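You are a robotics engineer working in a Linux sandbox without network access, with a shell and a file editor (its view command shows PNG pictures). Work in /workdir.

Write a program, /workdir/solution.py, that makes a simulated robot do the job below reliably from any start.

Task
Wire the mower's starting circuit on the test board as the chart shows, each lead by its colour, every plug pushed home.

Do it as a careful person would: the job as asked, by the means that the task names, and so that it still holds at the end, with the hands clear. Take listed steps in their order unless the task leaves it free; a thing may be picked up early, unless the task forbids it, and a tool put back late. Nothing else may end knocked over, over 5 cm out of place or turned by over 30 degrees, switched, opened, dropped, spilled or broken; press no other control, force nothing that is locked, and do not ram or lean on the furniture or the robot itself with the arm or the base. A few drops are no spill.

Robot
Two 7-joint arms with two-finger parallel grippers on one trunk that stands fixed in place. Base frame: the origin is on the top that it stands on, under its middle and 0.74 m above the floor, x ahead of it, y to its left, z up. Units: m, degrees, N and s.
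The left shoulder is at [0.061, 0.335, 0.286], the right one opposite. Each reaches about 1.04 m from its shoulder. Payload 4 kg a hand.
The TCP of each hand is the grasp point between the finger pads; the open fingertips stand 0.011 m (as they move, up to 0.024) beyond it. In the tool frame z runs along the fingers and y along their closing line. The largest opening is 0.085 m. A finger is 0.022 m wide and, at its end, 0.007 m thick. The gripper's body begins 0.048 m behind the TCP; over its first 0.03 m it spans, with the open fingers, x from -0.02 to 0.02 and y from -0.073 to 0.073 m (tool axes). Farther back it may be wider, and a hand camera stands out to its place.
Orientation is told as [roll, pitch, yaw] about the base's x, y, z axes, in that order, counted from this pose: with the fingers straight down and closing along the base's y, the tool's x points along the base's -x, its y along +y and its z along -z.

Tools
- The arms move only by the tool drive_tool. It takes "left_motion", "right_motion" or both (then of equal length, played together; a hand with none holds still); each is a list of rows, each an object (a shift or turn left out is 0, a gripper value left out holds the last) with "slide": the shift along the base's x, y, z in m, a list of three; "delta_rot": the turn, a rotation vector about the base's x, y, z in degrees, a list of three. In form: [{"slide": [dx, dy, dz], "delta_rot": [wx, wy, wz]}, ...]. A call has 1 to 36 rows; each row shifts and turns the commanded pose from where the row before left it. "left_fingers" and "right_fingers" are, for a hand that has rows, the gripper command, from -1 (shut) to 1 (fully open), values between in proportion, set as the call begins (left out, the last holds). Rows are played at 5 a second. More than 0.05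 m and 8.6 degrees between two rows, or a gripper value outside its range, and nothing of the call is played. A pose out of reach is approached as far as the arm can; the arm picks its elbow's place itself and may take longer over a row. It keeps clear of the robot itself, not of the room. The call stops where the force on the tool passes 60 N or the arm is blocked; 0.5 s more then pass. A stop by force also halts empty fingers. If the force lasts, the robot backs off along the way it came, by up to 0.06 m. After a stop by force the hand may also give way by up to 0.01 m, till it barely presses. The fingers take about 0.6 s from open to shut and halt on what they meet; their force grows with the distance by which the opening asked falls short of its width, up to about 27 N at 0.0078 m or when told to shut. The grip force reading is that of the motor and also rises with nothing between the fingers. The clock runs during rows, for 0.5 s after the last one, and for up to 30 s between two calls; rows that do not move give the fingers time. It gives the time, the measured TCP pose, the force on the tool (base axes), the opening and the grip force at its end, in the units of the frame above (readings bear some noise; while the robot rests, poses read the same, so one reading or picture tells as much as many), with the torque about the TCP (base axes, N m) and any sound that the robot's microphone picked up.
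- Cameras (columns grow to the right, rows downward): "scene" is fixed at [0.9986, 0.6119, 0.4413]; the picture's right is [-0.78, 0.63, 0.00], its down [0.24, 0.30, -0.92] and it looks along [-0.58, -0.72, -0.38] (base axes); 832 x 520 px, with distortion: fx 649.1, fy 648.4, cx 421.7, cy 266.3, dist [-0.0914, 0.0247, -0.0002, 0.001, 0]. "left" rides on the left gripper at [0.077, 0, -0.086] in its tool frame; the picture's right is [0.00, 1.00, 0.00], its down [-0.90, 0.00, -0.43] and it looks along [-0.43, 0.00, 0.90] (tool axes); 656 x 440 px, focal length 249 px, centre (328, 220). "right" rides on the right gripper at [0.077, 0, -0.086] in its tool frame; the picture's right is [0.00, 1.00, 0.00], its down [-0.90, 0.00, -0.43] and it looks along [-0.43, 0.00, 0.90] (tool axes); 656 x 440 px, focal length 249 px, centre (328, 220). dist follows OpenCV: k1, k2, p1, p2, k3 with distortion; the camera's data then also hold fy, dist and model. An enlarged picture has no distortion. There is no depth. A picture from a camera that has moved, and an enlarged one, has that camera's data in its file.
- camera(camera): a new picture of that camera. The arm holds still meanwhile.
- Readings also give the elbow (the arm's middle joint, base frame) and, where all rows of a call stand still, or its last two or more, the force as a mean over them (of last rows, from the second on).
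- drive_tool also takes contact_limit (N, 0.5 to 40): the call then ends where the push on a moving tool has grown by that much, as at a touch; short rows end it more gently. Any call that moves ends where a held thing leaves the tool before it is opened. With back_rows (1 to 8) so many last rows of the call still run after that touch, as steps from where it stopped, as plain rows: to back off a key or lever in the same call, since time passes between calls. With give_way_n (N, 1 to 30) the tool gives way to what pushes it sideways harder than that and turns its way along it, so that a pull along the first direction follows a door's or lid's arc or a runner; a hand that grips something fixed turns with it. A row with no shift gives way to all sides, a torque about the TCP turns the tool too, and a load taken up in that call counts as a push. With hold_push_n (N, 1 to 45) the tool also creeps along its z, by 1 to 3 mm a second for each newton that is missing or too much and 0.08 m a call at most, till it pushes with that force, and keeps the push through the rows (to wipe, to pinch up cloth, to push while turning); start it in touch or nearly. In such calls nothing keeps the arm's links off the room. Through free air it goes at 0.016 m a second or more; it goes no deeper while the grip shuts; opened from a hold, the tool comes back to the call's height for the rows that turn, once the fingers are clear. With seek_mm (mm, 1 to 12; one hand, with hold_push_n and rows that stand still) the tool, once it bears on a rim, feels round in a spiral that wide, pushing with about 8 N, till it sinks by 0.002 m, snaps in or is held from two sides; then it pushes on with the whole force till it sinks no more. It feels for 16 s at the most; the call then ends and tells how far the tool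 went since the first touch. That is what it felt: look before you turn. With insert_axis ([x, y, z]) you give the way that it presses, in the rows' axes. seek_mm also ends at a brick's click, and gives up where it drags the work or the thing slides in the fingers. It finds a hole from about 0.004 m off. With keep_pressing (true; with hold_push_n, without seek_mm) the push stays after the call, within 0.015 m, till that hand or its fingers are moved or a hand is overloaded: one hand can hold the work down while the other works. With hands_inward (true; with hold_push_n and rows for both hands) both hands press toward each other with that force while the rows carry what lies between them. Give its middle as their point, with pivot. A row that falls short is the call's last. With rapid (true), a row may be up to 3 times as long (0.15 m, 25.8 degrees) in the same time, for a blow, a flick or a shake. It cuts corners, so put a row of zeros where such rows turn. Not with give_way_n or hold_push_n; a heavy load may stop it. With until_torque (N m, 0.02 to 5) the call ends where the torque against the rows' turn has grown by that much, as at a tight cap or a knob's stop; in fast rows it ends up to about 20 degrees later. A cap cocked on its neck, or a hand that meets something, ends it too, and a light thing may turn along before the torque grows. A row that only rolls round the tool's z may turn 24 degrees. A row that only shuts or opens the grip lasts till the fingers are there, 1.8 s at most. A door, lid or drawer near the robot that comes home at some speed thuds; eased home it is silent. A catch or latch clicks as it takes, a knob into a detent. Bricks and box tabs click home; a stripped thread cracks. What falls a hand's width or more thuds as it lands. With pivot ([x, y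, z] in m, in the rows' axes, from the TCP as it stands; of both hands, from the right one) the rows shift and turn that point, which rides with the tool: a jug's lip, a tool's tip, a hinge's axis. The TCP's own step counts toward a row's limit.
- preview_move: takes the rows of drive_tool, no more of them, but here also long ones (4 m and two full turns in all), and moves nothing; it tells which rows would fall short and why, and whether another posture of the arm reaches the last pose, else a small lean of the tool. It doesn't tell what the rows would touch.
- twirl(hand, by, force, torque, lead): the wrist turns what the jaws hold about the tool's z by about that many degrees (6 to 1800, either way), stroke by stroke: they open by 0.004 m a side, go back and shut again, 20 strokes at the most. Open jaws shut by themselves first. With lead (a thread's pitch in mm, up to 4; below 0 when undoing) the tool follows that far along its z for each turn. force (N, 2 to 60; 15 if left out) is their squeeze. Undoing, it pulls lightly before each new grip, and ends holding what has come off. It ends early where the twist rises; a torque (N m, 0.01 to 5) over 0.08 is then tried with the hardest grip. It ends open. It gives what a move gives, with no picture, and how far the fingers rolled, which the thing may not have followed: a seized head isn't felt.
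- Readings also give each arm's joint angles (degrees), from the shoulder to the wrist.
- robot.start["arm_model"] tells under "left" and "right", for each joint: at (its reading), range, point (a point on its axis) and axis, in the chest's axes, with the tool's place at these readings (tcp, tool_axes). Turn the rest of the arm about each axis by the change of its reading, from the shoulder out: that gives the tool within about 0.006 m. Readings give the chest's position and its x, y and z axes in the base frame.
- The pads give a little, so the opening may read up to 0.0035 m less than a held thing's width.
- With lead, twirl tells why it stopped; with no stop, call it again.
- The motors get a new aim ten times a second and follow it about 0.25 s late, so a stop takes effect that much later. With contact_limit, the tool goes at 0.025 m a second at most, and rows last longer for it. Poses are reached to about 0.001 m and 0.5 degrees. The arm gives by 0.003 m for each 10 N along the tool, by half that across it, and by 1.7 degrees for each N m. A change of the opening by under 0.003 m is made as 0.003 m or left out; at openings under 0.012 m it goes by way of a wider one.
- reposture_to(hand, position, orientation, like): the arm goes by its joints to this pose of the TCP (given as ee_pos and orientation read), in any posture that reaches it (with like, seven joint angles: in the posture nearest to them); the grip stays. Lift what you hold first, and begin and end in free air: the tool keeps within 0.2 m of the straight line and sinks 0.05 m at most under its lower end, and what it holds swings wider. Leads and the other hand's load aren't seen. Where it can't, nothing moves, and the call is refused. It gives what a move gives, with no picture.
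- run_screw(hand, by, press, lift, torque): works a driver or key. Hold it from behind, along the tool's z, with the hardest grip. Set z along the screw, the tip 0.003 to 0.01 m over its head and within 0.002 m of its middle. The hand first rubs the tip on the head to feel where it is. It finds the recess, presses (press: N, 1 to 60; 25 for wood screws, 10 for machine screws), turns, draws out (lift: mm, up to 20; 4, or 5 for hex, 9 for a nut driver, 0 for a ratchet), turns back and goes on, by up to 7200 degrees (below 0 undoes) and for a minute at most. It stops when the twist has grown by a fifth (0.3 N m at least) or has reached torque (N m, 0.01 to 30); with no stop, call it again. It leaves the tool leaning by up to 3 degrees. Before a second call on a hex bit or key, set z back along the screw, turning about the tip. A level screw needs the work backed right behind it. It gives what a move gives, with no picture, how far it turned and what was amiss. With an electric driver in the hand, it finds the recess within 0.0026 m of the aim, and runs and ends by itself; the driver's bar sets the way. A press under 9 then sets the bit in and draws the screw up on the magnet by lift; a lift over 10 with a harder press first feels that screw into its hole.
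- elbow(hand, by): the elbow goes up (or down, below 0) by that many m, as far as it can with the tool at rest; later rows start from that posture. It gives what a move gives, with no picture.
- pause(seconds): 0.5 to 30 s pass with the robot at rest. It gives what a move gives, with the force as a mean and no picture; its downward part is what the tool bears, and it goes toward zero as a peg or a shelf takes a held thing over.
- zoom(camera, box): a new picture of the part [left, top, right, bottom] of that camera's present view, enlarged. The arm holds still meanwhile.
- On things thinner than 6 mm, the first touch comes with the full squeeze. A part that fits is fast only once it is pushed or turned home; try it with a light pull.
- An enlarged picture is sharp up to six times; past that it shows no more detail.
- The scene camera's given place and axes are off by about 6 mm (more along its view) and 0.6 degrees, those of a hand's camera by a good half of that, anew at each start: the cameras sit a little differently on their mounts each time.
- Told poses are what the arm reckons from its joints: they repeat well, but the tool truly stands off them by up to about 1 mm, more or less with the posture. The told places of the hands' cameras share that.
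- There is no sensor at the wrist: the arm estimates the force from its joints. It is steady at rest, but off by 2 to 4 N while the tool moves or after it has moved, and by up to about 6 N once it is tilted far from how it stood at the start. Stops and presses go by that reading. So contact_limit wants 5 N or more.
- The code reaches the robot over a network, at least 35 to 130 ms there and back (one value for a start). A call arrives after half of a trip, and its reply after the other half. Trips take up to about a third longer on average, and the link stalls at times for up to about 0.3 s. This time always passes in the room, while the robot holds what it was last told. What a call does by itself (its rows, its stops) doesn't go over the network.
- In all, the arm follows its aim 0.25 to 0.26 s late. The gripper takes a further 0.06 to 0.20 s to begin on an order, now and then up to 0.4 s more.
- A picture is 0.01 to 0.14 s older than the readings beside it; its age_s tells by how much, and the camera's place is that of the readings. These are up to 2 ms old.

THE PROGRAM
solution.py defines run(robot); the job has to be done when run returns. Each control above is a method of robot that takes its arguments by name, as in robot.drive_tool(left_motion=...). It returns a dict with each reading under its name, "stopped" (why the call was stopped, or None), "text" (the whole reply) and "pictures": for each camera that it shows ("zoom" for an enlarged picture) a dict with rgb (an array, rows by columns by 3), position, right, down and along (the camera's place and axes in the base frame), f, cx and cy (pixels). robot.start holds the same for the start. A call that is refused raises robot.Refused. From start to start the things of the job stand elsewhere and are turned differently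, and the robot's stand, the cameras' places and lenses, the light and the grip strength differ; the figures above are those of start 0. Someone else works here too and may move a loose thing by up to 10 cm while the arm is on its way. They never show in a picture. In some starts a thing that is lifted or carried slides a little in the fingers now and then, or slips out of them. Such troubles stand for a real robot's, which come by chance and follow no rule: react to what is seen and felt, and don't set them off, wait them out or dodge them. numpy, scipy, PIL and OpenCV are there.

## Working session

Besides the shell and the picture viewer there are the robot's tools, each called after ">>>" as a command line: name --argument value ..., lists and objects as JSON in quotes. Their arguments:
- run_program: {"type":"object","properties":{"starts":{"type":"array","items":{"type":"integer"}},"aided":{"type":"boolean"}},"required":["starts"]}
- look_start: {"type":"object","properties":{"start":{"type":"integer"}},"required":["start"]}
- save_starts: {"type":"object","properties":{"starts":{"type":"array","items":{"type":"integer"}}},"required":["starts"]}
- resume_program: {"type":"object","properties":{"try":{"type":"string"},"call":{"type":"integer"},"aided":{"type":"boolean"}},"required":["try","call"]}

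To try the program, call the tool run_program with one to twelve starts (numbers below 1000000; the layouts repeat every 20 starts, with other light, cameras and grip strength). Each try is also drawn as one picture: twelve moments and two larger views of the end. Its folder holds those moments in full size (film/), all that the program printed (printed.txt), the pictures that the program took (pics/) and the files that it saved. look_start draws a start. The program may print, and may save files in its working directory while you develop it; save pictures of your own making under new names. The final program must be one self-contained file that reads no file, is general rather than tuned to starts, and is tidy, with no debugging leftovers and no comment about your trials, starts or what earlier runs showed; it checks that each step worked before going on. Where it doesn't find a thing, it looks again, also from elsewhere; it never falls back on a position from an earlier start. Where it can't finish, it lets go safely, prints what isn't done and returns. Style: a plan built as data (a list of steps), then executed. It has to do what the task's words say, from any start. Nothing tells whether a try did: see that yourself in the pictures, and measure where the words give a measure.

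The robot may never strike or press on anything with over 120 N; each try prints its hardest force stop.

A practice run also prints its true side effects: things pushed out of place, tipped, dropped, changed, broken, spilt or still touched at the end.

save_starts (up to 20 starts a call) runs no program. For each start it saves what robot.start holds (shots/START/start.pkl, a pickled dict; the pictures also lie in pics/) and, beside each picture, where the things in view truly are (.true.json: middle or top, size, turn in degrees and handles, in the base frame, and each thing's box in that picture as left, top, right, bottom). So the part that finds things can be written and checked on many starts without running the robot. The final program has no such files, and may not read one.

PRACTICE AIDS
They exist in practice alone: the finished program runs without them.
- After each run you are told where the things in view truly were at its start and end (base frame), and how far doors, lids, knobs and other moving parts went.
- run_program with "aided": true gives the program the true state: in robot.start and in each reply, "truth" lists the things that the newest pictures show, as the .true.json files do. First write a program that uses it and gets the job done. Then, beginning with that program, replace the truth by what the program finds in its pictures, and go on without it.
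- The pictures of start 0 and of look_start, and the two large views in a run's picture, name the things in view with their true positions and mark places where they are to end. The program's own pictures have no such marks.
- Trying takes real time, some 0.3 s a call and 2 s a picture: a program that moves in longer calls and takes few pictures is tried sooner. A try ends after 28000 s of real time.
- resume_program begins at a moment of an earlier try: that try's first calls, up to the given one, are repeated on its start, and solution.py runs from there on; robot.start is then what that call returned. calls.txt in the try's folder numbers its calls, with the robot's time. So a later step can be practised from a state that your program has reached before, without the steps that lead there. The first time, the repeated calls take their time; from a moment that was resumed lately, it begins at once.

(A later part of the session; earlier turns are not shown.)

```bash
cd /workdir && cat src/z_dev.py; cat w/sum.sh w/mv.sh; ls runs | tail -5; ls runs/041* | head -30
```

```text
# ======== development hooks ========
import pickle, os, time as _time, traceback
np.set_printoptions(precision=4, suppress=True, linewidth=250, legacy="1.25")
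DEV_LIMIT = 5
DEV = {"calls": 0, "log": [], "time": 0.0, "tag": "", "truth": {}, "found": []}


def _fmt(x):
    if isinstance(x, (float, np.floating)):
        return f"{x:.4g}"
    return str(x)


def note(*a):
    with open("notes.txt", "a") as f:
        f.write(f"[{DEV['calls']} t{DEV['time']:.0f}] " + " ".join(_fmt(x) for x in a) + "\n")


_call = Rig.call


def _logged(self, name, **arguments):
    DEV["calls"] += 1
    try:
        reply = _call(self, name, **arguments)
    except Trouble as e:
        note("REFUSED", name, str(e)[:300])
        raise
    DEV["time"] = reply.get("time", DEV["time"])
    hand = arguments.get("hand") or arguments.get("camera") or ("left" if "left_motion" in arguments else "right")
    if reply.get("pictures"):
        DEV["truth"] = reply.get("truth") or []
        import inspect
        tag = "/".join(f.function for f in inspect.stack()[1:4] if f.function not in ("picture", "<listcomp>"))
        pic = list(reply["pictures"].values())[0]
        entry = dict(call=DEV["calls"], tag=tag, hand=hand, picture=pic, truth=reply.get("truth"), board=self.room.board,
                     mount=self.mounts.get(hand), pose=self.pose(hand) if hand != "scene" else None,
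                     opening=self.opening(hand) if hand != "scene" else None, extra=DEV["tag"])
        if hand != "scene":
            p, R = self.pose(hand); lens = self.lenses[hand]
            pic = {**pic, "position": p + R @ lens["position"], **{n: R @ lens[n] for n in ("right", "down", "along")}}
        entry["picture"] = {**pic, "rgb": cv2.imencode(".png", np.asarray(pic["rgb"]))[1]}
        with open("log.pkl", "ab") as f:
            pickle.dump(entry, f)
    else:
        with open("moves.txt", "a") as f:
            like = np.round(np.array(arguments["like"]) - reply[hand + "_joint angles"]) if "like" in arguments else ""
            extra = {k: v for k, v in reply.items() if not k.startswith(("left_", "right_", "chest")) and k not in ("text", "pictures", "truth", "time", "stopped")}
            f.write(f"{DEV['calls']} t{DEV['time']} {name[:5]} {hand} {reply.get(hand+'_ee_pos')} {reply.get(hand+'_orientation')} F{reply.get(hand+'_ft_force')} op {reply.get(hand+'_opening')} {reply.get(hand+'_finger_force')} q{reply.get(hand+'_joint angles')} {like} {reply['stopped'] or ''} {extra or ''}\n")
    return reply


Rig.call = _logged


def checkpoint(job, name):
    robot, job.rig.robot = job.rig.robot, None
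    stations, job.stations = job.stations, []
    with open(f"state_{DEV['calls']}.pkl", "wb") as f:
        pickle.dump((name, _plain(job)), f)
    job.rig.robot, job.stations = robot, stations


def _plain(job):
    rig = dict(job.rig.__dict__)
    rig["told"] = {k: v for k, v in rig["told"].items() if k != "pictures"}
    rig["arms"] = {h: a.__dict__ for h, a in rig["arms"].items()}
    rig["room"] = rig["room"].__dict__
    d = {**{k: v for k, v in job.__dict__.items() if k not in ("rig", "room")}, "rig": rig}
    d["failed"] = [tuple(m) for m in job.failed]
    d["table"] = job.table and {**job.table.__dict__, "points": None}
    d["sightings"] = {c: [tuple(p) for p in v] for c, v in job.sightings.items()}
    return d


def revive(path, robot=None):
    name, d = pickle.load(open(path, "rb"))
    def make(cls, fields):
        o = cls.__new__(cls); o.__dict__.update(fields); return o
    rig = make(Rig, d["rig"])
    rig.arms = {h: make(Arm, a) for h, a in rig.arms.items()}
    rig.room, rig.robot = make(Room, rig.room), robot
    if not isinstance(rig.__dict__.get("sounds"), Counter): rig.sounds = Counter()
    d.setdefault("shifts", Counter()); d.setdefault("askew", 0); d["failed"] = [Move(*m) for m in d.get("failed", [])]
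    if "outcomes" not in d:
        d["outcomes"] = {n: "unsure" if n in d.get("doubted", ()) else "home" if n in rig.room.plugged else "gone" for n in SOCKETS}
    d.setdefault("inspected", False); d.setdefault("blocked", set())
    if d.get("table"):
        table = Table(d["table"]["board"]); table.__dict__.update({k: v for k, v in d["table"].items() if v is not None}); d["table"] = table
    d["sightings"] = {c: [Plug(*p) for p in v] for c, v in (d.get("sightings") or {}).items()} if isinstance(d.get("sightings"), dict) else {}
    return name, make(Job, {**d, "rig": rig, "room": rig.room})


def run(robot):
    first = 0
    if robot.start["time"] < 1:
        job = Job(robot)
    else:
        path = open("/workdir/resume.txt").read().strip()
        first, job = revive(path, robot)
        DEV["base"] = sum(job.failures.values())
        DEV["calls"] = int(path.split("_")[-1][:-4])
        if os.path.exists("/workdir/exp.py"):
            try:
                exec(open("/workdir/exp.py").read(), {**globals(), "job": job, "rig": job.rig, "room": job.room})
            except Exception:
                print(traceback.format_exc()[-1200:])
            return
    for i, (what, step, arguments, vital) in enumerate(PLAN + ENDING):
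        if i < first:
            continue
        DEV["step"] = i
        checkpoint(job, i)
        t, c = _time.time(), DEV["calls"]
        if i < 13 or i >= len(PLAN): note("==", what)
        try:
            step(job, *arguments)
        except Trouble as e:
            print("TROUBLE in", what, e); note("TROUBLE", e)
        except DevAbort:
            print("aborted in", what)
            break
        except Exception:
            print(traceback.format_exc()[-900:]); note(traceback.format_exc())
            break
        if DEV["calls"] > c: note("took", round(_time.time() - t), "s real")
    print("plugged", len(job.room.plugged), "doubted", {k: v for k, v in job.outcomes.items() if v in ("proud", "unsure")}, "failures", list(job.failures.values()))


class DevAbort(BaseException):
    pass


def dev_failure(job):
    if sum(job.failures.values()) > DEV.get("base", 0) + DEV_LIMIT:
        raise DevAbort()


def dev_checkpoint(job):
    checkpoint(job, DEV["step"])


def true_plugs(truth, colour):
    out = []
    for t in truth or []:
        if t["name"] == colour + " plug":
            tilt = t.get("tilt", 0) * DEG
            out.append((np.array(t["centre"]), heading(np.array((t["yaw"] - 90) * DEG)) * np.sin(tilt) + UP * np.cos(tilt), t))
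    return out


def dev_compare(grasp, what, plug):
    T = true_plugs(DEV["truth"], grasp.colour)
    centre = plug.middle + 0.004 * plug.axis
    extra = ""
    if T:
        c, u, t = min(T, key=lambda t: np.linalg.norm(t[0] - centre))
        y = grasp.rig.pose(grasp.hand)[1][:, 1]
        frame = np.c_[plug.axis, y, np.cross(plug.axis, y)]
        extra = f"err(along,y,w) {np.round((centre - c) @ frame * 1000, 1)} tilt {np.degrees(np.arccos(abs(plug.axis[2]))):.1f} true tilt {t.get('tilt')} yaw {t['yaw']} z {c[2]}"
    note("  ", what, round(float(plug.score), 2), extra)


def dev_found(job, colour, plug, spotted, fitted):
    T = true_plugs(DEV["truth"], colour)
    err = min([np.linalg.norm(t[0] - fitted.middle - 0.004 * fitted.axis) for t in T], default=1)
    note("   found", colour, "TRUE" if err < 0.01 else "FALSE", round(float(plug.score), 2), round(float(spotted.score), 2), round(float(fitted.score), 2),
         np.round(relative(job.room.board, fitted.middle), 3).tolist(), round(float(bearing(fitted.axis)) / DEG), round(1000 * err, 1))


def dev_height(job, name, colour):
    home = job.room.socket(name) + UP * 0.011
    T = [t[0] - home for t in true_plugs(DEV["truth"], colour)]
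    return np.round(1000 * min(T, key=np.linalg.norm)) if T else None


def dev_seated(job, grasp, socket):
    if socket and DEV["truth"]:
        job.rig.picture(grasp.hand)
        note("SEATED", socket, dev_height(job, socket, grasp.colour))


def dev_inspect(job, view, name, colour, home, plug):
    note("inspect", name, round(float(plug.score), 2), np.round(1000 * (plug.middle - home.middle), 1), "socket", round(float(find_socket(view, job.room.socket(name))[1]), 2),
         "true", dev_height(job, name, colour))


def dev_state(s):
    return np.r_[np.round(s[:3], 3), np.round(s[3:7] / DEG), s[7]].tolist()


_gauge = Grasp.gauge


def _forced(self, hole):
    outcome = _gauge(self, hole)
    if os.path.exists("/workdir/force.txt") and not DEV.get("forced", {}).get(tuple(np.round(hole, 2))):
        DEV.setdefault("forced", {})[tuple(np.round(hole, 2))] = True
        return "proud"
    return outcome


Grasp.gauge = _forced


def dev_average(grasp, view, expected, plug):
    if False:
        views = [view] + [grasp.picture(expected, 0.01) for _ in range(2)]
        mean = copy.copy(view); mean.rgb = np.mean([v.rgb for v in views], 0)
        dev_compare(grasp, f"mean(noise {np.std(views[1].rgb - views[2].rgb):.1f})", fit_held(mean, grasp.colour, expected, grasp.rig.pose(grasp.hand)[1][:, 1]))


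def dev_scan(grasp, hole):
    if os.path.exists("/workdir/scan.txt"):
        widths = []
        for h in (1.2, .2, -.8, -1.8, -2.8):
            widths.append(round(1000 * grasp.pinch(hole, h / 1000), 1))
            if widths[-1] > 10.5: break
        R = grasp.rig.pose(grasp.hand)[1]
        note("SCAN", grasp.hand, round(float(np.degrees(np.arcsin(-R[2, 2])))), round(float(np.sign(R[2, 0]))), widths)


def dev_trace(views, path, shown):
    tiles = []
    for view in views:
        image = np.ascontiguousarray(view.rgb.clip(0, 255).astype(np.uint8)[..., ::-1])
        for pixel in view.project(path):
            cv2.circle(image, tuple(int(c) for c in pixel), 2, (0, 255, 0), -1)
        tiles.append(image)
    cv2.imwrite(f"trace_{DEV['calls']}.png", np.hstack(tiles))
    note("trace", np.round(10 * shown).astype(int).tolist(), "z", np.round(1000 * path[:, 2]).tolist())
#!/bin/bash
# compact story of a run
grep -E "== wire|\] move|TROUBLE|SEATED|peck|in\?|pressed|pinch|SHAKE|REFUSED" $1/notes.txt | sed -E 's/^\[([0-9]+) t[0-9]+\] +/\1 /' | python3 -c "
import sys,re
for l in sys.stdin:
    c,r=l.strip().split(' ',1)
    if r.startswith('=='): print('\n'+r,end='')
    elif r.startswith('move'):
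        a,b=[eval(x) for x in re.findall(r'\[[^]]*\]',r)]; print(f'\n {c} {r.split()[1][0]} {r.split()[2]} ({a[5]:.0f},{a[6]:.0f},{a[7]*1000:.0f})'+(f' lay {b[:2]} {b[3]:.0f}' if b[4]<60 else f' dir {b[3]:.0f}'),end='')
    elif r.startswith('peck'): print(' p%.1f'%float(r.split()[-1]),end='')
    elif r.startswith('in?'): s=r.split(); print(f' in({s[1][0]},{float(s[2]):.1f},{float(s[-1]):.0f})',end='')
    elif r.startswith('pressed'): s=r.split(); print(f' P{s[1]}{s[2][0]}',end='')
    elif r.startswith('pinch'): print(f' n{float(r.split()[1])*1000:.1f}',end='')
    else: print(f' | {c} '+r.replace('TROUBLE','!').replace('SEATED ','').replace('.','')[:70],end='')
print()"
#!/bin/bash
awk -v a=$2 -v b=$3 '$1>=a && $1<=b' $1/moves.txt | sed -E 's/q\[[^]]*\]//; s/\{?"(left|right) joints allow[^]]*\]//; s/ t[0-9.]+ / /; s/stopped( in row [0-9]+)? \([a-z]+ hand\)://; s/; the commanded pose[^{,]*//; s/, as far along.*call//' | cut -c1-${4:-170}
041_start810
041_start811
041_start812
041_start815
041_start816
runs/041_start802:
calls.txt
film
film.png
log.pkl
moves.txt
notes.txt
pics
printed.txt
solution.py
state_0.pkl
state_12.pkl
state_153.pkl
state_196.pkl
state_2.pkl
state_239.pkl
state_254.pkl
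state_297.pkl
state_34.pkl
state_340.pkl
state_355.pkl
state_391.pkl
state_422.pkl
state_470.pkl
state_489.pkl
state_54.pkl
state_541.pkl
state_593.pkl
state_610.pkl
state_645.pkl
```

```bash
cd /workdir && for s in 802 804 805 806 807 808 809 810 811 812 815 816; do echo "#### $s"; w/sum.sh runs/041_start$s; done 2>&1 | cut -c1-420
```

```text
#### 802

== wire the yellow lead
 88 l 3.7 (30,180,0) dir 45 p0.5 P10- in(T,7.8,11) p0.2 P10- in(T,7.7,2) P22- n7.6 P32s n8.1 | 153 solenoid COIL [-0  0  0]
 159 l 2.9 (23,180,0) dir 75 p4.8 P10- in(T,8.4,1) P22- | 196 switch START [0 0 5]
 196 r 0.1 (60,0,0) dir 270 n11.9 n2.4 n11.9 n11.9
 220 r 5.4 (41,0,0) lay [0.393, -0.439] 60
 247 r 1 (23,180,0) dir 30 | 254 ! its plug lies askew
 254 r 0.9 (41,0,0) dir 30 p6.6 in(T,6.8,1) P22s n8.9 | 297 switch START [0 0 0]
== wire the red lead
 304 r 2 (23,180,0) dir 30 p5.8 P10- in(T,6.7,0) P22s n8.9 | 340 battery + [-0  0  0]
 348 r 1.3 (30,180,0) dir -0 | 355 ! its plug lies askew
 355 r 1.1 (30,180,0) dir 0 p7.1 in(T,7.3,0) P22s n8.9 | 391 solenoid IN [-0  0  0]
== wire the blue lead
 398 r 5.4 (0,180,0) lay [0.352, -0.119] -32
 429 l 3.6 (23,180,0) dir 30 p4.7 P10- in(T,7.1,1) P22s n8.9 | 470 solenoid OUT [0 0 0]
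 483 l 2.6 (-20,180,0) lay [0.292, -0.199] 45 | 489 ! its plug lies askew
 489 l 2.8 (15,180,7) dir 60 p4.0 P10- in(T,8.2,1) n7.6 P32- n7.6 P42- | 541 motor + [0 0 6]
 541 r 0.1 (60,0,0) dir 255 n11.9 n4.1 n11.6 n11.6
 566 r 7.6 (37,180,0) lay [0.112, -0.199] 165 | 579 REFUSED reposture_to reposture_to was refused: it found no way there;  | 588 SHAKE True None | 593 ! reposture_to was refused: it found no way there; nothing moved | 610 ! no loose plug of it was found | 645 ! neither its plug nor its cord can be gripped
 645 l 2.9 (23,180,0) lay [0.092, -0.14] 180 | 656 REFUSED reposture_to reposture_to was refused: it found no way there;  | 663 SHAKE True None | 665 ! reposture_to was refused: it found no way there; nothing moved | 706 ! no loose plug of it was found | 752 ! no loose plug of it was found
#### 804

== wire the yellow lead
 93 r 2.2 (30,180,0) dir -30 p7.0 in(T,6.9,1) P22s n9.2 | 130 solenoid COIL [-0  0  0]
 136 l 1 (23,180,0) dir 45 p-2.0 p5.2 P10- in(T,7.2,0) P22s n9.2 | 181 switch START [ 0 -0  0]
== wire the red lead
 189 r 2.2 (23,180,0) dir 75 p8.7 in(T,8.4,0) P22s n7.6 | 225 battery + [ 0 -0  0]
 231 r 1.7 (30,180,0) dir -15 p4.7 P10- in(T,8.0,0) P22s n9.2 | 271 solenoid IN [0 0 0]
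== wire the blue lead
 279 l 2.2 (0,0,0) lay [0.512, 0.281] 15
 346 r 2 (37,180,0) dir -15 p7.6 in(T,7.7,0) P22s n9.2 | 383 solenoid OUT [0 0 0]
 397 r 2.4 (15,180,0) dir -60 | 407 ! its plug lies askew
 407 r 2.2 (37,180,0) dir -30 | 413 ! its plug isn't where it was seen | 438 ! neither its plug nor its cord can be gripped
 438 l 2 (30,180,0) lay [0.292, 0.281] 180
 469 l 2.5 (48,0,0) dir 15 p6.8 in(T,6.8,1) P22s n9.2 | 505 solenoid OUT [0 0 0]
 510 l 3.6 (37,180,0) dir 75 | 524 SHAKE True None | 529 ! there is no room for the fingers beside its plug
 533 r 2.8 (37,180,0) dir 255 p6.4 in(T,6.8,0) P22s n9.2 | 573 motor + [ 0 -0  0]
== wire the black lead
 580 r 2.3 (30,180,0) dir 30 p7.0 in(T,6.4,2) P22s n9.2 | 616 battery - [-0 -0  0]
 622 r 1.5 (23,180,0) dir -30 p6.9 in(T,6.7,1) P22- n7.6 P32s n11.6 p5.7 P10- in(T,6.1,0) P22s n9.2 | 695 motor - [ 0 -0  0]
#### 805

== wire the yellow lead
 104 l 2.9 (0,180,0) lay [0.333, -0.059] 27
 145 l 3.3 (30,180,0) dir 45 p4.3 P10- in(T,8.1,1) P22- n7.2 P32- n7.2 P42- | 202 solenoid COIL [1 1 7]
 202 r 0.1 (60,0,0) dir 300 n11.6 n11.6 P32s n11.6
 225 r 3.8 (48,0,0) lay [0.133, -0.119] 195
 261 l 2.6 (30,180,0) dir 30 p5.5 P10- in(T,9.0,0) P22s n9.2 | 316 solenoid COIL [-0  0  0]
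 322 r 4.2 (48,0,0) dir 270 p2.0 P10- in(T,7.9,1) P22s n9.6 | 368 switch START [0 0 0]
== wire the red lead
 375 r 1.9 (30,180,0) dir 15 p8.6 in(T,8.2,1) P22s n9.2 | 410 battery + [-0  0  0]
 416 r 2.6 (15,180,0) dir -30 p4.8 P10- in(T,6.8,1) P22s n9.2 | 455 solenoid IN [-0  0  0]
== wire the blue lead
 463 l 2.1 (0,180,0) lay [0.233, -0.159] -26
 504 l 4.1 (41,0,0) dir 30 p5.6 P10- in(T,7.9,3) P22s n9.2 | 544 solenoid OUT [-0  0  0]
 550 l 3.6 (15,180,7) dir 60 | 557 ! its plug lies askew
 557 l 2.6 (23,180,5) dir 60 p5.3 P10- in(T,9.7,9) n7.6 P32- n7.6 P42- | 609 motor + [-0  0  6]
 609 r 0.1 (60,0,0) dir 255 n12.0 n7.2 P32s n6.8
== wire the black lead
 639 r 1.9 (23,180,0) dir 15 p8.3 in(T,8.4,0) P22s n9.2 | 671 battery - [-0  0  0]
 678 r 0.6 (23,180,0) dir -0 p6.8 in(T,7.3,0) P22s n9.2 | 720 motor - [-0  0  0]
#### 806

== wire the yellow lead
 89 r 2.9 (15,180,0) dir -30 p7.8 in(T,7.5,0) P22s n9.5 | 122 solenoid COIL [-0  0  0]
 128 l 2.5 (23,180,0) dir 75 | 138 ! its plug lies askew
 138 l 2.2 (23,180,0) dir 75 p4.9 P10- in(T,8.9,0) n7.6 P32- | 177 switch START [ 0 -0  6]
 177 r 0.1 (60,0,0) dir 270 n11.5 n4.9 n12.1 n11.5
 199 r 4.3 (41,0,0) lay [0.393, -0.499] 15
 227 r 1.4 (15,180,0) dir 30 | 235 ! its plug lies askew
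 235 r 0.5 (23,180,0) dir 15 p4.4 P10- in(T,7.5,0) P22s n8.8 | 281 switch START [ 0 -0  0]
== wire the red lead
 290 r 1.4 (23,180,0) dir 30 p7.5 in(T,7.4,0) P22s n8.8 | 325 battery + [ 0 -0  0]
 331 r 1.1 (30,180,0) dir -0 p4.4 P10- in(T,6.3,0) P22s n7.9 | 369 solenoid IN [0 0 1]
== wire the blue lead
 374 l 2.8 (15,180,0) dir 30 p4.8 P10- in(T,7.6,0) P22s n8.8 | 414 solenoid OUT [0 0 0]
 420 l 3.6 (15,180,7) dir 60 | 426 ! its plug lies askew
 426 l 2.8 (15,180,7) dir 60 p4.3 P10- in(T,7.8,1) n7.9 P32- n7.2 P42- | 478 motor + [0 0 6]
 478 r 0.1 (60,0,0) dir 255 n12.1 n7.9 P32s n6.5
== wire the black lead
 514 r 1.4 (0,180,0) lay [0.293, -0.839] -12
 554 r 2 (37,180,0) dir 30 p7.9 in(T,7.7,0) P22s n8.8 | 587 battery - [ 0 -0  0]
 592 r 0.8 (23,180,0) dir 0 p7.8 in(T,7.9,1) P22s n8.8 | 626 motor - [0 0 0]
#### 807

== wire the yellow lead
 90 r 3 (15,180,0) dir -15 p4.7 P10- in(T,8.2,1) P22s n7.9 | 129 solenoid COIL [-0  0  0]
 135 l 4.7 (15,180,7) dir 105 p5.8 P10- in(T,10.1,0) n7.6 P32- | 187 switch START [0 0 6]
 187 r 0.1 (60,0,0) dir 270 n11.5 n11.5 P32s n6.0
== wire the red lead
 221 r 1.8 (30,180,0) dir 15 p8.1 in(T,8.3,0) P22s n9.2 | 256 battery + [0 0 0]
 262 r 1.2 (30,180,0) dir -0 p7.1 in(T,5.8,0) P22s n9.2 | 297 solenoid IN [-0  0  0]
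== wire the blue lead
 303 l 2.7 (0,180,0) lay [0.233, -0.119] -4
 345 l 2.8 (23,180,0) dir 30 | 363 SHAKE True None | 368 ! the left arm was held up on its way
 374 l 3.5 (15,180,0) dir 60 p5.5 P10- in(T,8.5,1) P22s n9.6 | 414 solenoid OUT [-0  0  0]
 423 l 3.6 (15,180,7) dir 60 p5.4 P10- in(T,7.5,1) n7.6 P32- n7.2 P42- | 477 motor + [0 0 5]
 477 r 0.2 (60,0,0) dir 285 n12.0 n7.6 P32s n6.7
== wire the black lead
 507 r 1.8 (30,180,0) dir 30 p7.2 in(T,7.5,0) P22s n9.2 | 539 battery - [0 0 1]
 551 r 0.6 (23,180,0) dir 0 p5.7 P10- in(T,8.4,0) P22s n9.2 | 590 motor - [0 0 0]
#### 808

== wire the yellow lead
 88 r 3.3 (15,180,0) dir -15 p8.0 in(T,7.8,0) P22s n9.2 | 125 solenoid COIL [-1  0  0]
 131 l 3.8 (23,180,0) dir 75 p0.3 P10- p1.2 P10- p1.2 P10- p1.3 P10- p1.7 P10- p1.8 P10- p2.2 P10- | 233 SHAKE True None | 238 ! the hole of switch START wasn't found
 242 l 2.6 (-40,180,0) lay [0.373, -0.459] 75
 274 r 1.5 (15,180,0) dir 45 | 280 ! its plug lies askew
 280 r 1.1 (23,180,0) dir 15 p6.4 in(T,6.2,1) P22s n7.6 | 316 switch START [-0 -0  0]
== wire the red lead
 324 r 1.8 (30,180,0) dir 15 p8.4 in(T,8.3,0) P22s n9.2 | 360 battery + [-0 -0  0]
 366 r 1.5 (23,180,0) dir 0 p4.1 P10- in(T,6.8,1) n7.9 P32s n8.4 | 410 solenoid IN [-0  0  0]
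== wire the blue lead
 417 l 2.6 (23,180,0) dir 30 p3.5 P10- p3.3 P10- p3.2 P10- p3.2 P10- p2.9 P10- p2.6 P10- p2.3 P10- | 517 SHAKE True None | 522 ! the hole of solenoid OUT wasn't found
 529 l 3.5 (15,180,0) dir 60 p-0.8 p-0.5 p-0.6 p-0.6 p-0.6 p0.0 P10- p-0.1 | 604 SHAKE True None | 609 ! the hole of solenoid OUT wasn't found
 650 r 3 (-25,0,0) lay [0.293, -0.099] 9
 682 r 3.6 (30,180,0) dir 0 p7.2 in(T,7.1,1) P22s n9.2 | 717 solenoid OUT [-0  0  0]
 730 l 4.3 (-40,180,0) lay [0.233, -0.179] 60
 764 l 5.7 (15,180,7) dir 60 p-1.1 p-0.9 p-0.4 p0.0 P10- p-0.1 p0.3 P10- p0.2 P10- | 846 SHAKE True None | 851 ! the hole of motor + wasn't found
 857 l 3.6 (37,180,0) lay [0.173, -0.239] -90
 893 l 5.4 (-40,180,0) lay [0.253, -0.199] 60 | 903 ! its plug isn't where it was seen
 903 l 4.5 (30,180,0) lay [0.033, -0.159] 195
 932 l 6.4 (37,180,0) lay [0.173, -0.199] -168
 969 l 3.7 (23,180,0) lay [0.193, -0.119] 139
 1006 l 4 (-20,180,0) lay [0.193, -0.139] 179
 1046 l 2.4 (23,180,0) lay [0.193, -0.179] -135
 1110 r 5.5 (41,0,0) dir -15 p7.5 in(T,7.5,1) P22s n8.9 | 1146 solenoid OUT [-0  0  0] | 1146 ! it took too many attempts
== wire the black lead
 1155 r 2.4 (0,180,0) lay [0.374, -0.839] 5
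 1199 r 1.6 (30,180,0) dir 30 p5.9 P10- in(T,7.5,1) P22s n8.9 | 1237 battery - [-1 -0  0]
 1243 r 0.6 (23,180,0) dir -0 p7.6 in(T,7.5,0) P22s n8.9 | 1277 motor - [-0  0  0]
 1300 l 5 (37,180,0) dir 90 p7.2 in(T,7.2,0) n0.0 n7.9 | 1342 SHAKE True None | 1347 ! its plug isn't felt in motor +
#### 809

== wire the yellow lead
 88 l 3 (30,180,0) dir 45 p5.2 P10- in(T,8.4,1) P22s n9.3 | 130 solenoid COIL [-0  0  0]
 136 l 2.8 (23,180,0) dir 75 p0.5 P10- p1.0 P10- p0.4 P10- p4.3 P10- in(T,8.2,0) P22s n9.3 | 202 switch START [ 0 -0  0]
== wire the red lead
 211 r 1.9 (23,180,0) dir 30 p7.0 in(T,6.7,1) P22s n8.7 | 244 battery + [ 0 -0  0]
 250 r 1 (30,180,0) dir 0 p5.5 P10- in(T,8.5,1) P22s n8.1 | 284 solenoid IN [-0  0  1]
== wire the blue lead
 292 r 3.8 (-25,0,0) lay [0.353, -0.099] 16
 322 l 2.9 (37,180,0) dir 15 p5.2 P10- in(T,9.0,0) P22s n8.7 | 365 solenoid OUT [-0  0  0]
 378 l 2.6 (-20,180,0) lay [0.293, -0.199] 45
 406 l 2.7 (23,180,5) dir 60 p-7.0 p-8.0 | 464 SHAKE True None | 469 ! the hole of motor + wasn't found
 475 l 5.2 (15,180,7) dir 60 | 495 SHAKE True None | 500 ! the left arm didn't get there
 516 r 0.3 (45,0,0) dir 345 n9.3
 533 l 3.3 (15,180,0) dir 30 | 544 ! its plug lies askew
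 544 l 2.7 (23,180,0) dir 30 p5.9 P10- in(T,5.9,0) P22s n9.3 | 582 solenoid OUT [-0  0  0]
 589 l 3.6 (-40,180,0) lay [0.273, -0.199] 45
 623 l 3.4 (-20,180,0) lay [0.313, -0.219] 30
 651 l 4.2 (-25,0,0) lay [0.313, -0.219] 30
 674 l 2.7 (30,180,0) lay [0.113, -0.119] 195
 704 l 4.2 (23,180,0) dir 45 p5.2 P10- in(T,8.2,0) P22s n8.7 | 742 solenoid OUT [-0  0  0]
 749 l 3.6 (-40,180,0) lay [0.293, -0.199] 45 | 772 ! it took too many attempts
== wire the black lead
 781 r 1.7 (15,180,0) dir 15 p6.2 in(T,6.5,1) P22s n9.3 | 817 battery - [ 0 -0  0]
 823 r 0.7 (23,180,0) dir -0 p7.9 in(T,7.1,1) P22s n8.7 | 857 motor - [0 0 0]
 881 l 3.2 (0,0,0) lay [0.313, -0.219] 30
 914 l 3.6 (-25,0,0) lay [0.253, -0.179] 45
 945 l 2.8 (0,0,0) lay [0.273, -0.219] 45
 968 l 2.8 (23,180,0) lay [0.093, -0.099] 180
 998 l 4.7 (48,0,0) dir 30 p5.6 P10- in(T,7.9,3) P22s n8.7 | 1039 solenoid OUT [-0  0  0]
 1050 l 3.4 (-40,180,0) lay [0.293, -0.199] 45 | 1057 ! its plug isn't where it was seen
 1070 r 4.8 (-40,180,0) lay [0.193, -0.159] 105
 1101 l 6.5 (15,180,7) dir 60 p-0.4 p-0.4 p-0.0 p-0.7 p-0.7 p-0.3 p0.3 P10- | 1191 SHAKE True None | 1196 ! the hole of motor + wasn't found
 1203 l 6.2 (30,180,4) dir 90 p1.3 P10- | 1245 SHAKE True None | 1250 ! the hole of motor + wasn't found
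 1256 l 10.5 (23,180,5) dir 60 | 1263 ! its plug isn't where it was seen
#### 810

== wire the yellow lead
 88 r 3.1 (15,180,0) dir -15 p5.4 P10- in(T,6.0,0) P22- n7.2 P32s n8.0 | 137 solenoid COIL [-0 -0  0]
 152 l 4.4 (15,180,7) dir 105 p5.6 P10- in(T,9.6,2) n7.2 P32- | 199 switch START [ 0 -0  6]
 199 r 0.1 (60,0,0) dir 270 n11.5 n7.2 P32s n6.4
== wire the red lead
 229 r 1.7 (30,180,0) dir 15 p3.8 P10- in(T,6.2,1) P22s n7.7 | 267 battery + [ 0 -0  1]
 279 r 0.8 (0,0,0) lay [0.333, -0.799] -45
 316 r 1.2 (23,180,0) dir 0 p5.1 P10- in(T,6.7,1) n7.7 P32s n8.3 | 358 solenoid IN [-0 -0  0]
== wire the blue lead
 365 l 3.8 (41,0,0) dir 15 p0.5 P10- p5.0 P10- in(T,8.1,1) P22s n8.8 | 416 solenoid OUT [-0 -0  0]
 422 l 3.2 (15,180,7) dir 60 | 429 ! its plug lies askew
 429 l 2.8 (15,180,7) dir 60 p4.6 P10- in(T,6.4,2) n7.7 P32s n8.8 | 479 motor + [-0  0  0]
== wire the black lead
 489 r 1.9 (0,0,0) lay [0.312, -0.859] -21
 520 r 2.6 (41,0,0) dir 30 p0.6 P10- p8.2 in(T,8.2,1) P22s n7.2 | 568 battery - [ 0 -0  0]
 572 r 0.7 (23,180,0) dir -0 p8.0 in(T,7.9,0) P22s n9.1 | 605 motor - [0 0 0]
#### 811

== wire the yellow lead
 89 r 2.4 (23,180,0) dir -30 p6.5 in(T,6.5,1) P22s n9.2 | 128 solenoid COIL [0 1 0]
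 136 l 1.2 (30,180,0) dir 45 p-0.3 p4.3 P10- in(T,6.9,0) P22s n9.2 | 181 switch START [-0 -0  0]
== wire the red lead
 190 r 2.2 (30,180,0) dir 60 p7.6 in(T,7.5,0) P22s n9.2 | 227 battery + [-0  0  0]
 233 r 2.1 (23,180,0) dir -15 p5.8 P10- in(T,8.1,0) P22s n9.2 | 273 solenoid IN [0 1 0]
== wire the blue lead
 283 r 2.2 (30,180,0) dir -15 p6.7 in(T,6.7,0) P22s n9.2 | 322 solenoid OUT [0 1 0]
 339 r 1 (23,180,0) dir -45 p6.0 P10- in(T,6.9,0) P22s n9.2 | 385 motor + [0 0 0]
== wire the black lead
 392 r 2.8 (15,180,0) dir -105 p4.7 P10- in(T,8.3,1) P22s n7.5 | 429 battery - [-1  0  0]
 436 r 1.7 (23,180,0) dir -30 p3.9 P10- in(T,8.1,1) P22s n9.2 | 475 motor - [0 0 0]
#### 812

== wire the yellow lead
 94 l 3.4 (37,180,0) dir -90 p-0.4 p-0.4 p-0.3 p-0.5 | 152 SHAKE True None | 157 ! the hole of solenoid COIL wasn't found
 163 l 2.5 (0,0,0) lay [0.532, 0.481] -41
 192 l 4.7 (23,180,0) dir 15 | 199 ! its plug isn't where it was seen
 225 l 4.5 (48,0,0) dir -60 p1.1 P10- p1.5 P10- in(T,8.2,1) P22s n7.2 | 277 solenoid COIL [-0  1  0]
 284 r 2.2 (41,0,0) dir -15 p8.1 in(T,8.1,1) P22s n7.5 | 324 switch START [-0  0  0]
== wire the red lead
 331 r 2.6 (30,180,0) dir 105 p5.0 P10- in(T,8.0,0) P22s n9.3 | 370 battery + [-0  0  0]
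 382 l 1.5 (23,180,0) dir 45 | 393 ! its plug lies askew
 393 l 1.1 (30,180,0) dir 15 p4.1 P10- in(T,7.5,0) P22s n7.5 | 428 solenoid IN [-0  1  0]
== wire the blue lead
 437 l 3.3 (0,0,0) lay [0.552, 0.381] 7
 466 r 2.7 (37,180,0) dir -15 p6.3 in(T,6.5,0) P22s n9.3 | 504 solenoid OUT [0 1 0]
 512 l 1.5 (-40,180,0) lay [0.412, 0.341] 75 | 518 ! its plug lies askew
 518 l 1.1 (-40,180,0) lay [0.412, 0.341] 75 | 524 ! its plug isn't where it was seen
 531 l 1.7 (-25,0,0) lay [0.472, 0.301] 30 | 537 ! its plug lies askew
 537 l 1.6 (-20,180,0) lay [0.432, 0.321] 30
 569 r 2.2 (41,0,0) dir -45 | 593 SHAKE True None | 598 ! the fingers shut to 00000 m, which isn't a plug alone
 598 l 2.4 (30,180,4) lay [0.272, 0.38] 195 | 612 SHAKE True None | 617 ! the fingers shut to 00023 m, which isn't a plug alone
 617 l 0.2 (60,180,0) dir 0 n11.9 n9.3
 634 r 3.7 (30,180,4) dir -45 | 645 ! its plug lies askew
 645 r 2.4 (41,0,0) dir -60 p-0.7 p-0.0 p-0.9 p-0.9 p0.9 P10- in(T,7.0,1) P22s n7.2 | 713 motor + [0 0 0]
== wire the black lead
 722 l 3 (41,0,0) dir 30 p2.5 P10- in(T,8.0,0) P22s n9.3 | 767 battery - [-0  0  0]
 772 l 1.5 (30,180,0) dir 30 | 790 SHAKE True None | 795 ! the left arm was held up on its way
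#### 815

== wire the yellow lead
 97 r 2.6 (23,180,0) dir -15 p4.3 P10- in(T,7.6,1) P22s n9.2 | 133 solenoid COIL [0 0 0]
 145 l 1.1 (15,180,0) dir 60 p2.7 P10- in(T,8.9,0) P22s n9.2 | 189 switch START [ 0 -0  0]
== wire the red lead
 197 r 5.2 (0,180,0) lay [0.174, -0.719] 15
 226 r 6.8 (0,180,0) lay [0.374, -0.779] 16
 262 r 2.5 (30,180,0) dir 30 p9.0 in(T,8.8,1) P22s n9.2 | 296 battery + [ 0 -0  0]
 302 r 2.8 (30,180,0) dir 0 p4.2 P10- p7.5 in(T,7.6,2) P22s n7.6 | 349 solenoid IN [0 0 0]
== wire the blue lead
 356 l 2.9 (0,180,0) lay [0.252, -0.019] 33
 391 l 2.1 (23,180,0) dir 15 p5.7 P10- in(T,9.4,0) n7.2 P32s n8.4 | 435 solenoid OUT [0 0 0]
 441 l 2.6 (23,180,5) dir 60 | 447 ! its plug lies askew
 447 l 1.9 (37,180,0) dir 75 p2.8 P10- in(T,8.6,1) n7.6 P32- n7.2 P42- p5.2 P10- in(T,7.9,1) n7.6 P32- n6.8 P42- | 557 SHAKE True None | 562 ! its plug doesn't go home in motor + | 585 ! no loose plug of it was found
 591 l 3.3 (-20,180,0) lay [0.192, -0.119] 165 | 602 ! its plug isn't where it was seen
 602 l 3.1 (30,180,0) lay [0.112, -0.099] 210 | 613 REFUSED reposture_to reposture_to was refused: it found no way there;  | 620 SHAKE True None | 625 ! reposture_to was refused: it found no way there; nothing moved
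 669 r 3.8 (-40,180,0) lay [0.172, -0.059] 80 | 677 ! its plug isn't where it was seen
 723 r 7.1 (-20,180,0) lay [0.392, -0.198] 270 | 790 ! no loose plug of it was found
#### 816

== wire the yellow lead
 106 r 2.7 (15,180,0) dir -30 p5.9 P10- in(T,7.1,0) P22s n9.2 | 143 solenoid COIL [0 0 0]
 150 l 1.1 (23,180,0) dir 60 p5.4 P10- in(T,8.9,0) P22s n8.2 | 198 switch START [ 0 -0  0]
== wire the red lead
 206 r 1.8 (30,180,0) dir 15 p7.7 in(T,7.7,0) P22s n8.8 | 241 battery + [ 0 -0  0]
 248 r 2.7 (15,180,0) dir 60 p7.0 in(T,8.1,0) P22s n8.8 | 281 solenoid IN [0 0 0]
== wire the blue lead
 288 r 2.9 (0,180,0) lay [0.332, -0.019] 13
 328 l 3.6 (23,180,0) dir 0 p5.1 P10- in(T,5.5,0) P22s n9.2 | 375 solenoid OUT [0 0 0]
 385 l 2.3 (37,180,0) dir 75 | 396 ! its plug lies askew
 396 r 1.8 (15,180,0) dir -45 p6.2 in(T,5.7,0) P22s n8.2 | 439 motor + [ 0 -0  0]
== wire the black lead
 446 r 2.3 (15,180,0) dir 15 p6.3 in(T,5.8,0) P22s n9.2 | 482 battery - [-0 -0  0]
 488 r 0.9 (23,180,0) dir 0 p4.1 P10- in(T,8.0,0) P22s n8.8 | 522 motor - [ 0 -0  1]
 539 r 0.3 (60,0,0) dir 370
 578 r 0.7 (45,0,0) dir 370
```

```bash
cd /workdir && grep -E "calibrated" runs/041_start808/notes.txt runs/041_start809/notes.txt runs/041_start812/notes.txt runs/041_start805/notes.txt| cut -c1-330; awk -F'[][ ]' '$2>=131 && $2<=200' runs/041_start808/notes.txt | cut -c1-170
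```

```text
runs/041_start808/notes.txt:[34 t76] calibrated [ 0.2133 -0.4991  0.0003] {'left': array([ 0.0021, -0.0011, -0.0001, -0.006 ,  0.0009,  0.0029]), 'right': array([ 0.,  0.,  0., -0., -0.,  0.])} 0.4132
runs/041_start808/notes.txt:[54 t117] calibrated [ 0.2134 -0.4991  0.0016] {'left': array([ 0.0022, -0.0016, -0.0003, -0.0082,  0.0009,  0.0019]), 'right': array([ 0.0005, -0.0006, -0.0033,  0.0018, -0.0092,  0.0008])} 0.192
runs/041_start809/notes.txt:[36 t78] calibrated [ 0.213  -0.499   0.0021] {'left': array([ 0.0004,  0.0002, -0.0001, -0.0032,  0.0064,  0.0034]), 'right': array([-0., -0.,  0.,  0.,  0., -0.])} 0.2058
runs/041_start809/notes.txt:[56 t119] calibrated [ 0.2129 -0.4991  0.0004] {'left': array([ 0.0006,  0.0003, -0.    , -0.0028,  0.0055,  0.0048]), 'right': array([ 0.0004,  0.0005, -0.0028,  0.0003, -0.0043, -0.012 ])} 0.1612
runs/041_start812/notes.txt:[33 t73] calibrated [ 0.4128  0.0007 -0.0003] {'left': array([-0.0036, -0.0001,  0.0036,  0.0037, -0.0008, -0.0015]), 'right': array([ 0.,  0.,  0., -0., -0., -0.])} 0.1274
runs/041_start812/notes.txt:[53 t110] calibrated [0.413  0.0006 0.0023] {'left': array([-0.0039, -0.0003,  0.0036,  0.0031,  0.001 , -0.0034]), 'right': array([ 0.0004,  0.0008, -0.0016,  0.0003,  0.0005, -0.0012])} 0.1272
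runs/041_start805/notes.txt:[53 t110] calibrated [ 0.2133 -0.4994  0.0016] {'left': array([ 0.0001, -0.0002,  0.002 , -0.0006, -0.0011, -0.0025]), 'right': array([-0., -0.,  0.,  0.,  0., -0.])} 0.1914
runs/041_start805/notes.txt:[73 t152] calibrated [ 0.2131 -0.4993 -0.    ] {'left': array([ 0.0002, -0.    ,  0.0021, -0.    , -0.0019, -0.0012]), 'right': array([ 0.0044, -0.0038, -0.0079, -0.0037,  0.005 , -0.006 ])} 0.1658
[131 t269]    found yellow TRUE 0.87 0.88 0.7 [0.017, 0.341, 0.006] 55 1.4
[131 t269]    option switch START 0 3.8 left
[131 t269] move left 3.8 [0.229, -0.158, 0.006, 69.0, 2.0, 23.0, 180.0, 0.0] [0.266, -0.588, 0.074, 75.0, 90.0, 23.0, 180.0, 0.0]
[141 t295] close [0.72, 0.73] 0.49 [-0.4003  1.4801 -4.3868]
[141 t295]    lying 0.49 err(along,y,w) [ 0.7  1.  -5.4] tilt 88.3 true tilt 83 yaw -42.0 z 0.007
[143 t300]    gap mm 2.101
[146 t304]    prior 0.49 err(along,y,w) [-0.7 -0.4 -5.3] tilt 88.2 true tilt 87 yaw -21.0 z 0.045
[146 t304]    held 1.16 err(along,y,w) [-0.7  0.4 -5.8] tilt 85.5 true tilt 87 yaw -21.0 z 0.045
[155 t316]    prior 1.16 err(along,y,w) [-0.7  0.4 -5.4] tilt 0.1 true tilt 2 yaw -38.0 z 0.088
[155 t316]    held 1.21 err(along,y,w) [ 0.5 -0.1 -6.1] tilt 1.0 true tilt 2 yaw -38.0 z 0.088
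[156 t316] socket 0.23 [ 1.2629 -3.0534  1.1584] cord 0.01661
[159 t320]    settle mm [ 0.3579 -0.3415 -0.0695] 
[160 t323] peck [0. 0. 0.] depth 0.3014
[160 t323]       load [0. 0. 0.] [0. 0. 0.] 0.012
[161 t325]       load [0.2 2.3 4.4] [-0.2  0.  -0.3] 0.012
[162 t327]       load [0.4 1.6 7.1] [-0.2  0.2 -0.5] 0.012
[163 t328]       load [0.  2.2 9.1] [-0.3 -0.8 -0.7] 0.012
[164 t331]    pressed 10 - [ 0.7 -0.6 -0.6]
[166 t332]    prior 1.21 err(along,y,w) [ 0.1 -0.4 -7. ] tilt 0.2 true tilt 3 yaw -37.0 z 0.082
[166 t332]    held 1.25 err(along,y,w) [ 0.8 -0.4 -7.2] tilt 1.8 true tilt 3 yaw -37.0 z 0.082
[167 t334]    settle mm [-0.1133  0.3081  0.2021] 
[168 t337] peck [0. 0. 0.] depth 1.211
[168 t337]       load [0. 0. 0.] [0. 0. 0.] 0.012
[169 t339]       load [-0.6  2.5  3.7] [ 0.2 -0.2 -0.2] 0.012
[170 t341]       load [-0.7  2.2  5.9] [ 0.2 -0.1 -0.4] 0.012
[171 t343]       load [0.1 2.4 8.3] [ 0.5 -0.3 -0.6] 0.012
[172 t346]    pressed 10 - [-0.6 -0.2  0.5]
[174 t347]    prior 1.25 err(along,y,w) [ 1.3  0.  -7.9] tilt 0.4 true tilt 2 yaw -37.0 z 0.082
[174 t347]    held 1.22 err(along,y,w) [ 1.2  0.  -7.7] tilt 1.2 true tilt 2 yaw -37.0 z 0.082
[177 t350]    settle mm [ 0.6151 -0.009  -0.4679] 
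[178 t353] peck [-0.4138 -1.5456  0.    ] depth 1.168
[178 t353]       load [0. 0. 0.] [0. 0. 0.] 0.012
[179 t355]       load [-0.6  1.8  3.8] [ 0.1 -0.3  0. ] 0.012
[180 t357]       load [-0.9  2.2  7.6] [ 0.1 -0.1 -0.2] 0.012
[181 t359]       load [-1.1  2.7  9. ] [ 0.1 -0.4 -0.3] 0.0115
[182 t362]    pressed 10 - [-1.2 -1.1  1.6]
[184 t363]    prior 1.22 err(along,y,w) [ 1.2  0.1 -7.1] tilt 0.3 true tilt 2 yaw -36.0 z 0.082
[184 t363]    held 1.16 err(along,y,w) [ 1.3  0.1 -7.1] tilt 1.2 true tilt 2 yaw -36.0 z 0.082
[185 t365]    settle mm [0.0566 0.0699 0.4582] 
[186 t368] peck [0.4138 1.5456 0.    ] depth 1.34
[186 t368]       load [0. 0. 0.] [0. 0. 0.] 0.0115
[187 t370]       load [-0.9  2.8  3.9] [ 0.   0.  -0.1] 0.0115
[188 t372]       load [-0.8  2.4  7.6] [ 0.   0.  -0.4] 0.0115
[189 t374]       load [-0.2  1.6  8.7] [-0.1  0.  -0.5] 0.0115
[190 t377]    pressed 10 - [ 0.4 -0.5  1. ]
[192 t379]    prior 1.16 err(along,y,w) [ 1.8  0.3 -7.5] tilt 0.1 true tilt 1 yaw -36.0 z 0.084
[192 t379]    held 1.22 err(along,y,w) [ 2.1  0.4 -7.7] tilt 0.6 true tilt 1 yaw -36.0 z 0.084
[193 t380]    settle mm [-0.0765 -0.0735 -0.4017] 
[194 t384] peck [-1.4488  0.3885 -0.0011] depth 1.665
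[194 t384]       load [0. 0. 0.] [0. 0. 0.] 0.0115
[195 t386]       load [-0.4  2.2  3.7] [-0.1 -0.2 -0.1] 0.0115
[196 t388]       load [-0.6  1.7  6.2] [-0.1  0.  -0.3] 0.0115
[197 t390]       load [-0.7  1.5  8.4] [-0.3 -0.4 -0.6] 0.0115
[198 t392]       load [-0.8  1.8 10.1] [-0.2 -0.4 -0.7] 0.0115
[199 t393]       load [-0.1 -0.1  9.7] [-0.2 -0.3 -0.7] 0.0115
[200 t396]    pressed 10 - [-1.2 -0.6 -2. ]
```

```bash
cd /workdir && awk -F'[][ ]' '$2>=417 && $2<=470' runs/041_start808/notes.txt | cut -c1-170; awk -F'[][ ]' '$2>=529 && $2<=575' runs/041_start808/notes.txt | cut -c1-170; cat w/pics.py
```

```text
[417 t766]    found blue TRUE 0.75 0.78 0.62 [0.098, 0.31, 0.006] -4 0.9
[417 t766]    option solenoid OUT 0.6 2.6 left
[417 t766] move left 2.6 [0.3, -0.234, 0.006, -7.0, -4.0, 23.0, 180.0, 0.0] [0.156, -0.354, 0.094, 30.0, 90.0, 23.0, 180.0, 0.0]
[428 t792] close [0.65, 0.69] 0.41 [ 3.2797 -1.2646 -7.6083]
[428 t792]    lying 0.41 err(along,y,w) [ 4.7  0.1 -7.4] tilt 89.2 true tilt 90 yaw 83.0 z 0.006
[430 t797]    gap mm 0.05257
[433 t801]    prior 0.41 err(along,y,w) [ 3.8 -0.6 -7.6] tilt 89.2 true tilt 90 yaw 83.0 z 0.047
[433 t801]    held 1.17 err(along,y,w) [ 3.5 -0.4 -8.7] tilt 89.5 true tilt 90 yaw 83.0 z 0.047
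[442 t814]    prior 1.17 err(along,y,w) [ 4.1  0.1 -8. ] tilt 0.1 true tilt 1 yaw 123.0 z 0.113
[442 t814]    held 1.32 err(along,y,w) [ 3.5  0.1 -7.5] tilt 0.7 true tilt 1 yaw 123.0 z 0.113
[443 t814] socket 0.23 [-2.4254  1.6079  0.6098] cord 0.01684
[444 t816]    settle mm [-0.3392  0.254   0.1588] 
[445 t820] peck [0. 0. 0.] depth 3.522
[445 t820]       load [0. 0. 0.] [0. 0. 0.] 0.012
[446 t822]       load [-0.1  1.9  6.1] [ 0.  -0.3  0. ] 0.012
[447 t824]       load [0.7 2.3 9.4] [ 0.  -0.5 -0.1] 0.012
[448 t825]       load [0.  1.2 9.2] [ 0.  -0.5 -0.2] 0.012
[449 t827]    pressed 10 - [-0.4 -0.5 -0.8]
[451 t829]    prior 1.32 err(along,y,w) [ 3.9  0.2 -8.8] tilt 0.1 true tilt 0 yaw 123.0 z 0.106
[451 t829]    held 1.3 err(along,y,w) [ 3.7  0.4 -8.8] tilt 0.1 true tilt 0 yaw 123.0 z 0.106
[452 t830]    settle mm [-0.1723  0.1889 -0.0807] 
[453 t834] peck [0. 0. 0.] depth 3.257
[453 t834]       load [0. 0. 0.] [0. 0. 0.] 0.012
[454 t836]       load [0.  2.3 6.5] [ 0.1 -0.2 -0.3] 0.012
[455 t837]       load [0.6 1.8 8.5] [ 0.1 -0.3 -0.4] 0.012
[456 t839]       load [ 0.   1.5 10.8] [ 0.2 -0.2 -0.5] 0.012
[457 t841]    pressed 10 - [-0.2  0.2  1.6]
[459 t842]    prior 1.3 err(along,y,w) [ 3.8  0.6 -8.3] tilt 0.2 true tilt 0 yaw 123.0 z 0.105
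[459 t842]    held 1.32 err(along,y,w) [ 3.8  0.4 -8.3] tilt 0.2 true tilt 0 yaw 123.0 z 0.105
[460 t844]    settle mm [ 0.2933 -0.1004  0.1433] 
[461 t848] peck [-1.386  -0.7993  0.    ] depth 3.241
[461 t848]       load [0. 0. 0.] [0. 0. 0.] 0.012
[462 t850]       load [-0.1  2.2  6.4] [ 0.1  0.  -0.3] 0.012
[463 t851]       load [0.6 2.3 9.9] [ 0.2  0.  -0.5] 0.012
[464 t853]       load [0.1 0.8 9.6] [ 0.2  0.1 -0.5] 0.012
[465 t855]    pressed 10 - [ 0.1 -0.1  0.3]
[467 t856]    prior 1.32 err(along,y,w) [ 3.6 -0.3 -8.1] tilt 0.2 true tilt 1 yaw 124.0 z 0.105
[467 t856]    held 1.33 err(along,y,w) [ 3.4 -0.3 -8.1] tilt 0.9 true tilt 1 yaw 124.0 z 0.105
[468 t858]    settle mm [ 0.3925 -0.1195  0.3021] 
[469 t861] peck [1.386  0.7993 0.    ] depth 3.163
[469 t861]       load [0. 0. 0.] [0. 0. 0.] 0.012
[470 t863]       load [-0.1  2.6  5.3] [ 0.  -0.1 -0.1] 0.012
[529 t956]    found blue TRUE 0.68 0.67 0.62 [0.136, 0.313, 0.006] -26 2.6
[529 t956]    option solenoid OUT 0.3 3.5 left
[529 t956] move left 3.5 [0.292, -0.233, 0.006, 4.0, -1.0, 15.0, 180.0, 0.0] [0.156, -0.354, 0.094, 60.0, 90.0, 15.0, 180.0, 0.0]
[535 t966] close [0.65, 0.65] 0.38 [-0.7087 -0.0319 -2.6491]
[535 t966]    lying 0.38 err(along,y,w) [-1.6  0.9 -2.9] tilt 90.0 true tilt 90 yaw 94.0 z 0.006
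[537 t971]    gap mm 0.9728
[540 t975]    prior 0.38 err(along,y,w) [-0.8 -0.6 -3.6] tilt 90.0 true tilt 89 yaw 94.0 z 0.046
[540 t975]    held 1.27 err(along,y,w) [-1.8 -0.2 -6.1] tilt 87.7 true tilt 89 yaw 94.0 z 0.046
[549 t988]    prior 1.27 err(along,y,w) [-0.8  0.5 -6.2] tilt 0.3 true tilt 2 yaw 127.0 z 0.109
[549 t988]    held 1.36 err(along,y,w) [-0.3  0.5 -6.7] tilt 0.7 true tilt 2 yaw 127.0 z 0.109
[550 t988] socket 0.21 [ 0.9359 -3.4742  1.4609] cord 0.08766
[551 t990]    settle mm [-0.2278 -0.1914 -0.281 ] 
[552 t993] peck [0. 0. 0.] depth -0.8108
[554 t994]    prior 1.36 err(along,y,w) [-0.4  0.  -6.6] tilt 0.3 true tilt 2 yaw 127.0 z 0.102
[554 t994]    held 1.37 err(along,y,w) [-0.3  0.  -6.6] tilt 0.8 true tilt 2 yaw 127.0 z 0.102
[555 t996]    settle mm [ 0.427   0.3302 -0.1058] 
[556 t998] peck [0. 0. 0.] depth -0.5235
[558 t999]    prior 1.37 err(along,y,w) [-0.5  0.1 -6.6] tilt 0.4 true tilt 0 yaw 127.0 z 0.102
[558 t999]    held 1.38 err(along,y,w) [-0.5  0.1 -6.7] tilt 0.6 true tilt 0 yaw 127.0 z 0.102
[561 t1002]    settle mm [-0.1311 -0.3759 -0.6009] 
[562 t1005] peck [-0.7977 -1.387   0.    ] depth -0.5985
[564 t1006]    prior 1.38 err(along,y,w) [-0.6  0.3 -6.4] tilt 0.1 true tilt 1 yaw 127.0 z 0.102
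[564 t1006]    held 1.33 err(along,y,w) [-0.5  0.3 -6.4] tilt 0.3 true tilt 1 yaw 127.0 z 0.102
[567 t1009]    settle mm [ 0.2028  0.0783 -0.283 ] 
[568 t1012] peck [0.7977 1.387  0.    ] depth -0.6119
[570 t1012]    prior 1.33 err(along,y,w) [-0.   0.3 -6.6] tilt 0.5 true tilt 1 yaw 127.0 z 0.102
[570 t1012]    held 1.36 err(along,y,w) [-0.2  0.4 -6.6] tilt 1.0 true tilt 1 yaw 127.0 z 0.102
[573 t1016]    settle mm [-0.0018 -0.2924  0.7714] 
[574 t1018] peck [-1.3004  0.7476  0.0008] depth -0.649
import sys; sys.argv0=sys.argv; 
exec(open('/workdir/w/dev.py').read().split("if __name__")[0])
cols=int(sys.argv[1]); sc=float(sys.argv[2]); ims=[]
for a in sys.argv[3:]:
    r,cs=a.split(':'); d=glob.glob(f'/workdir/runs/{r}')[0] if '_' in r else sorted(glob.glob(f'/workdir/runs/*_start{r}'))[-1]
    L=load(d)
    for c in cs.split(','):
        e=min(L,key=lambda e:abs(e['call']-int(c))); im=lab(e); cv2.putText(im,r,(5,45),0,.7,(0,255,0),2); ims.append(cv2.resize(im,(656,440)))
sheet(ims,cols,'/workdir/w/a.png',sc)
```

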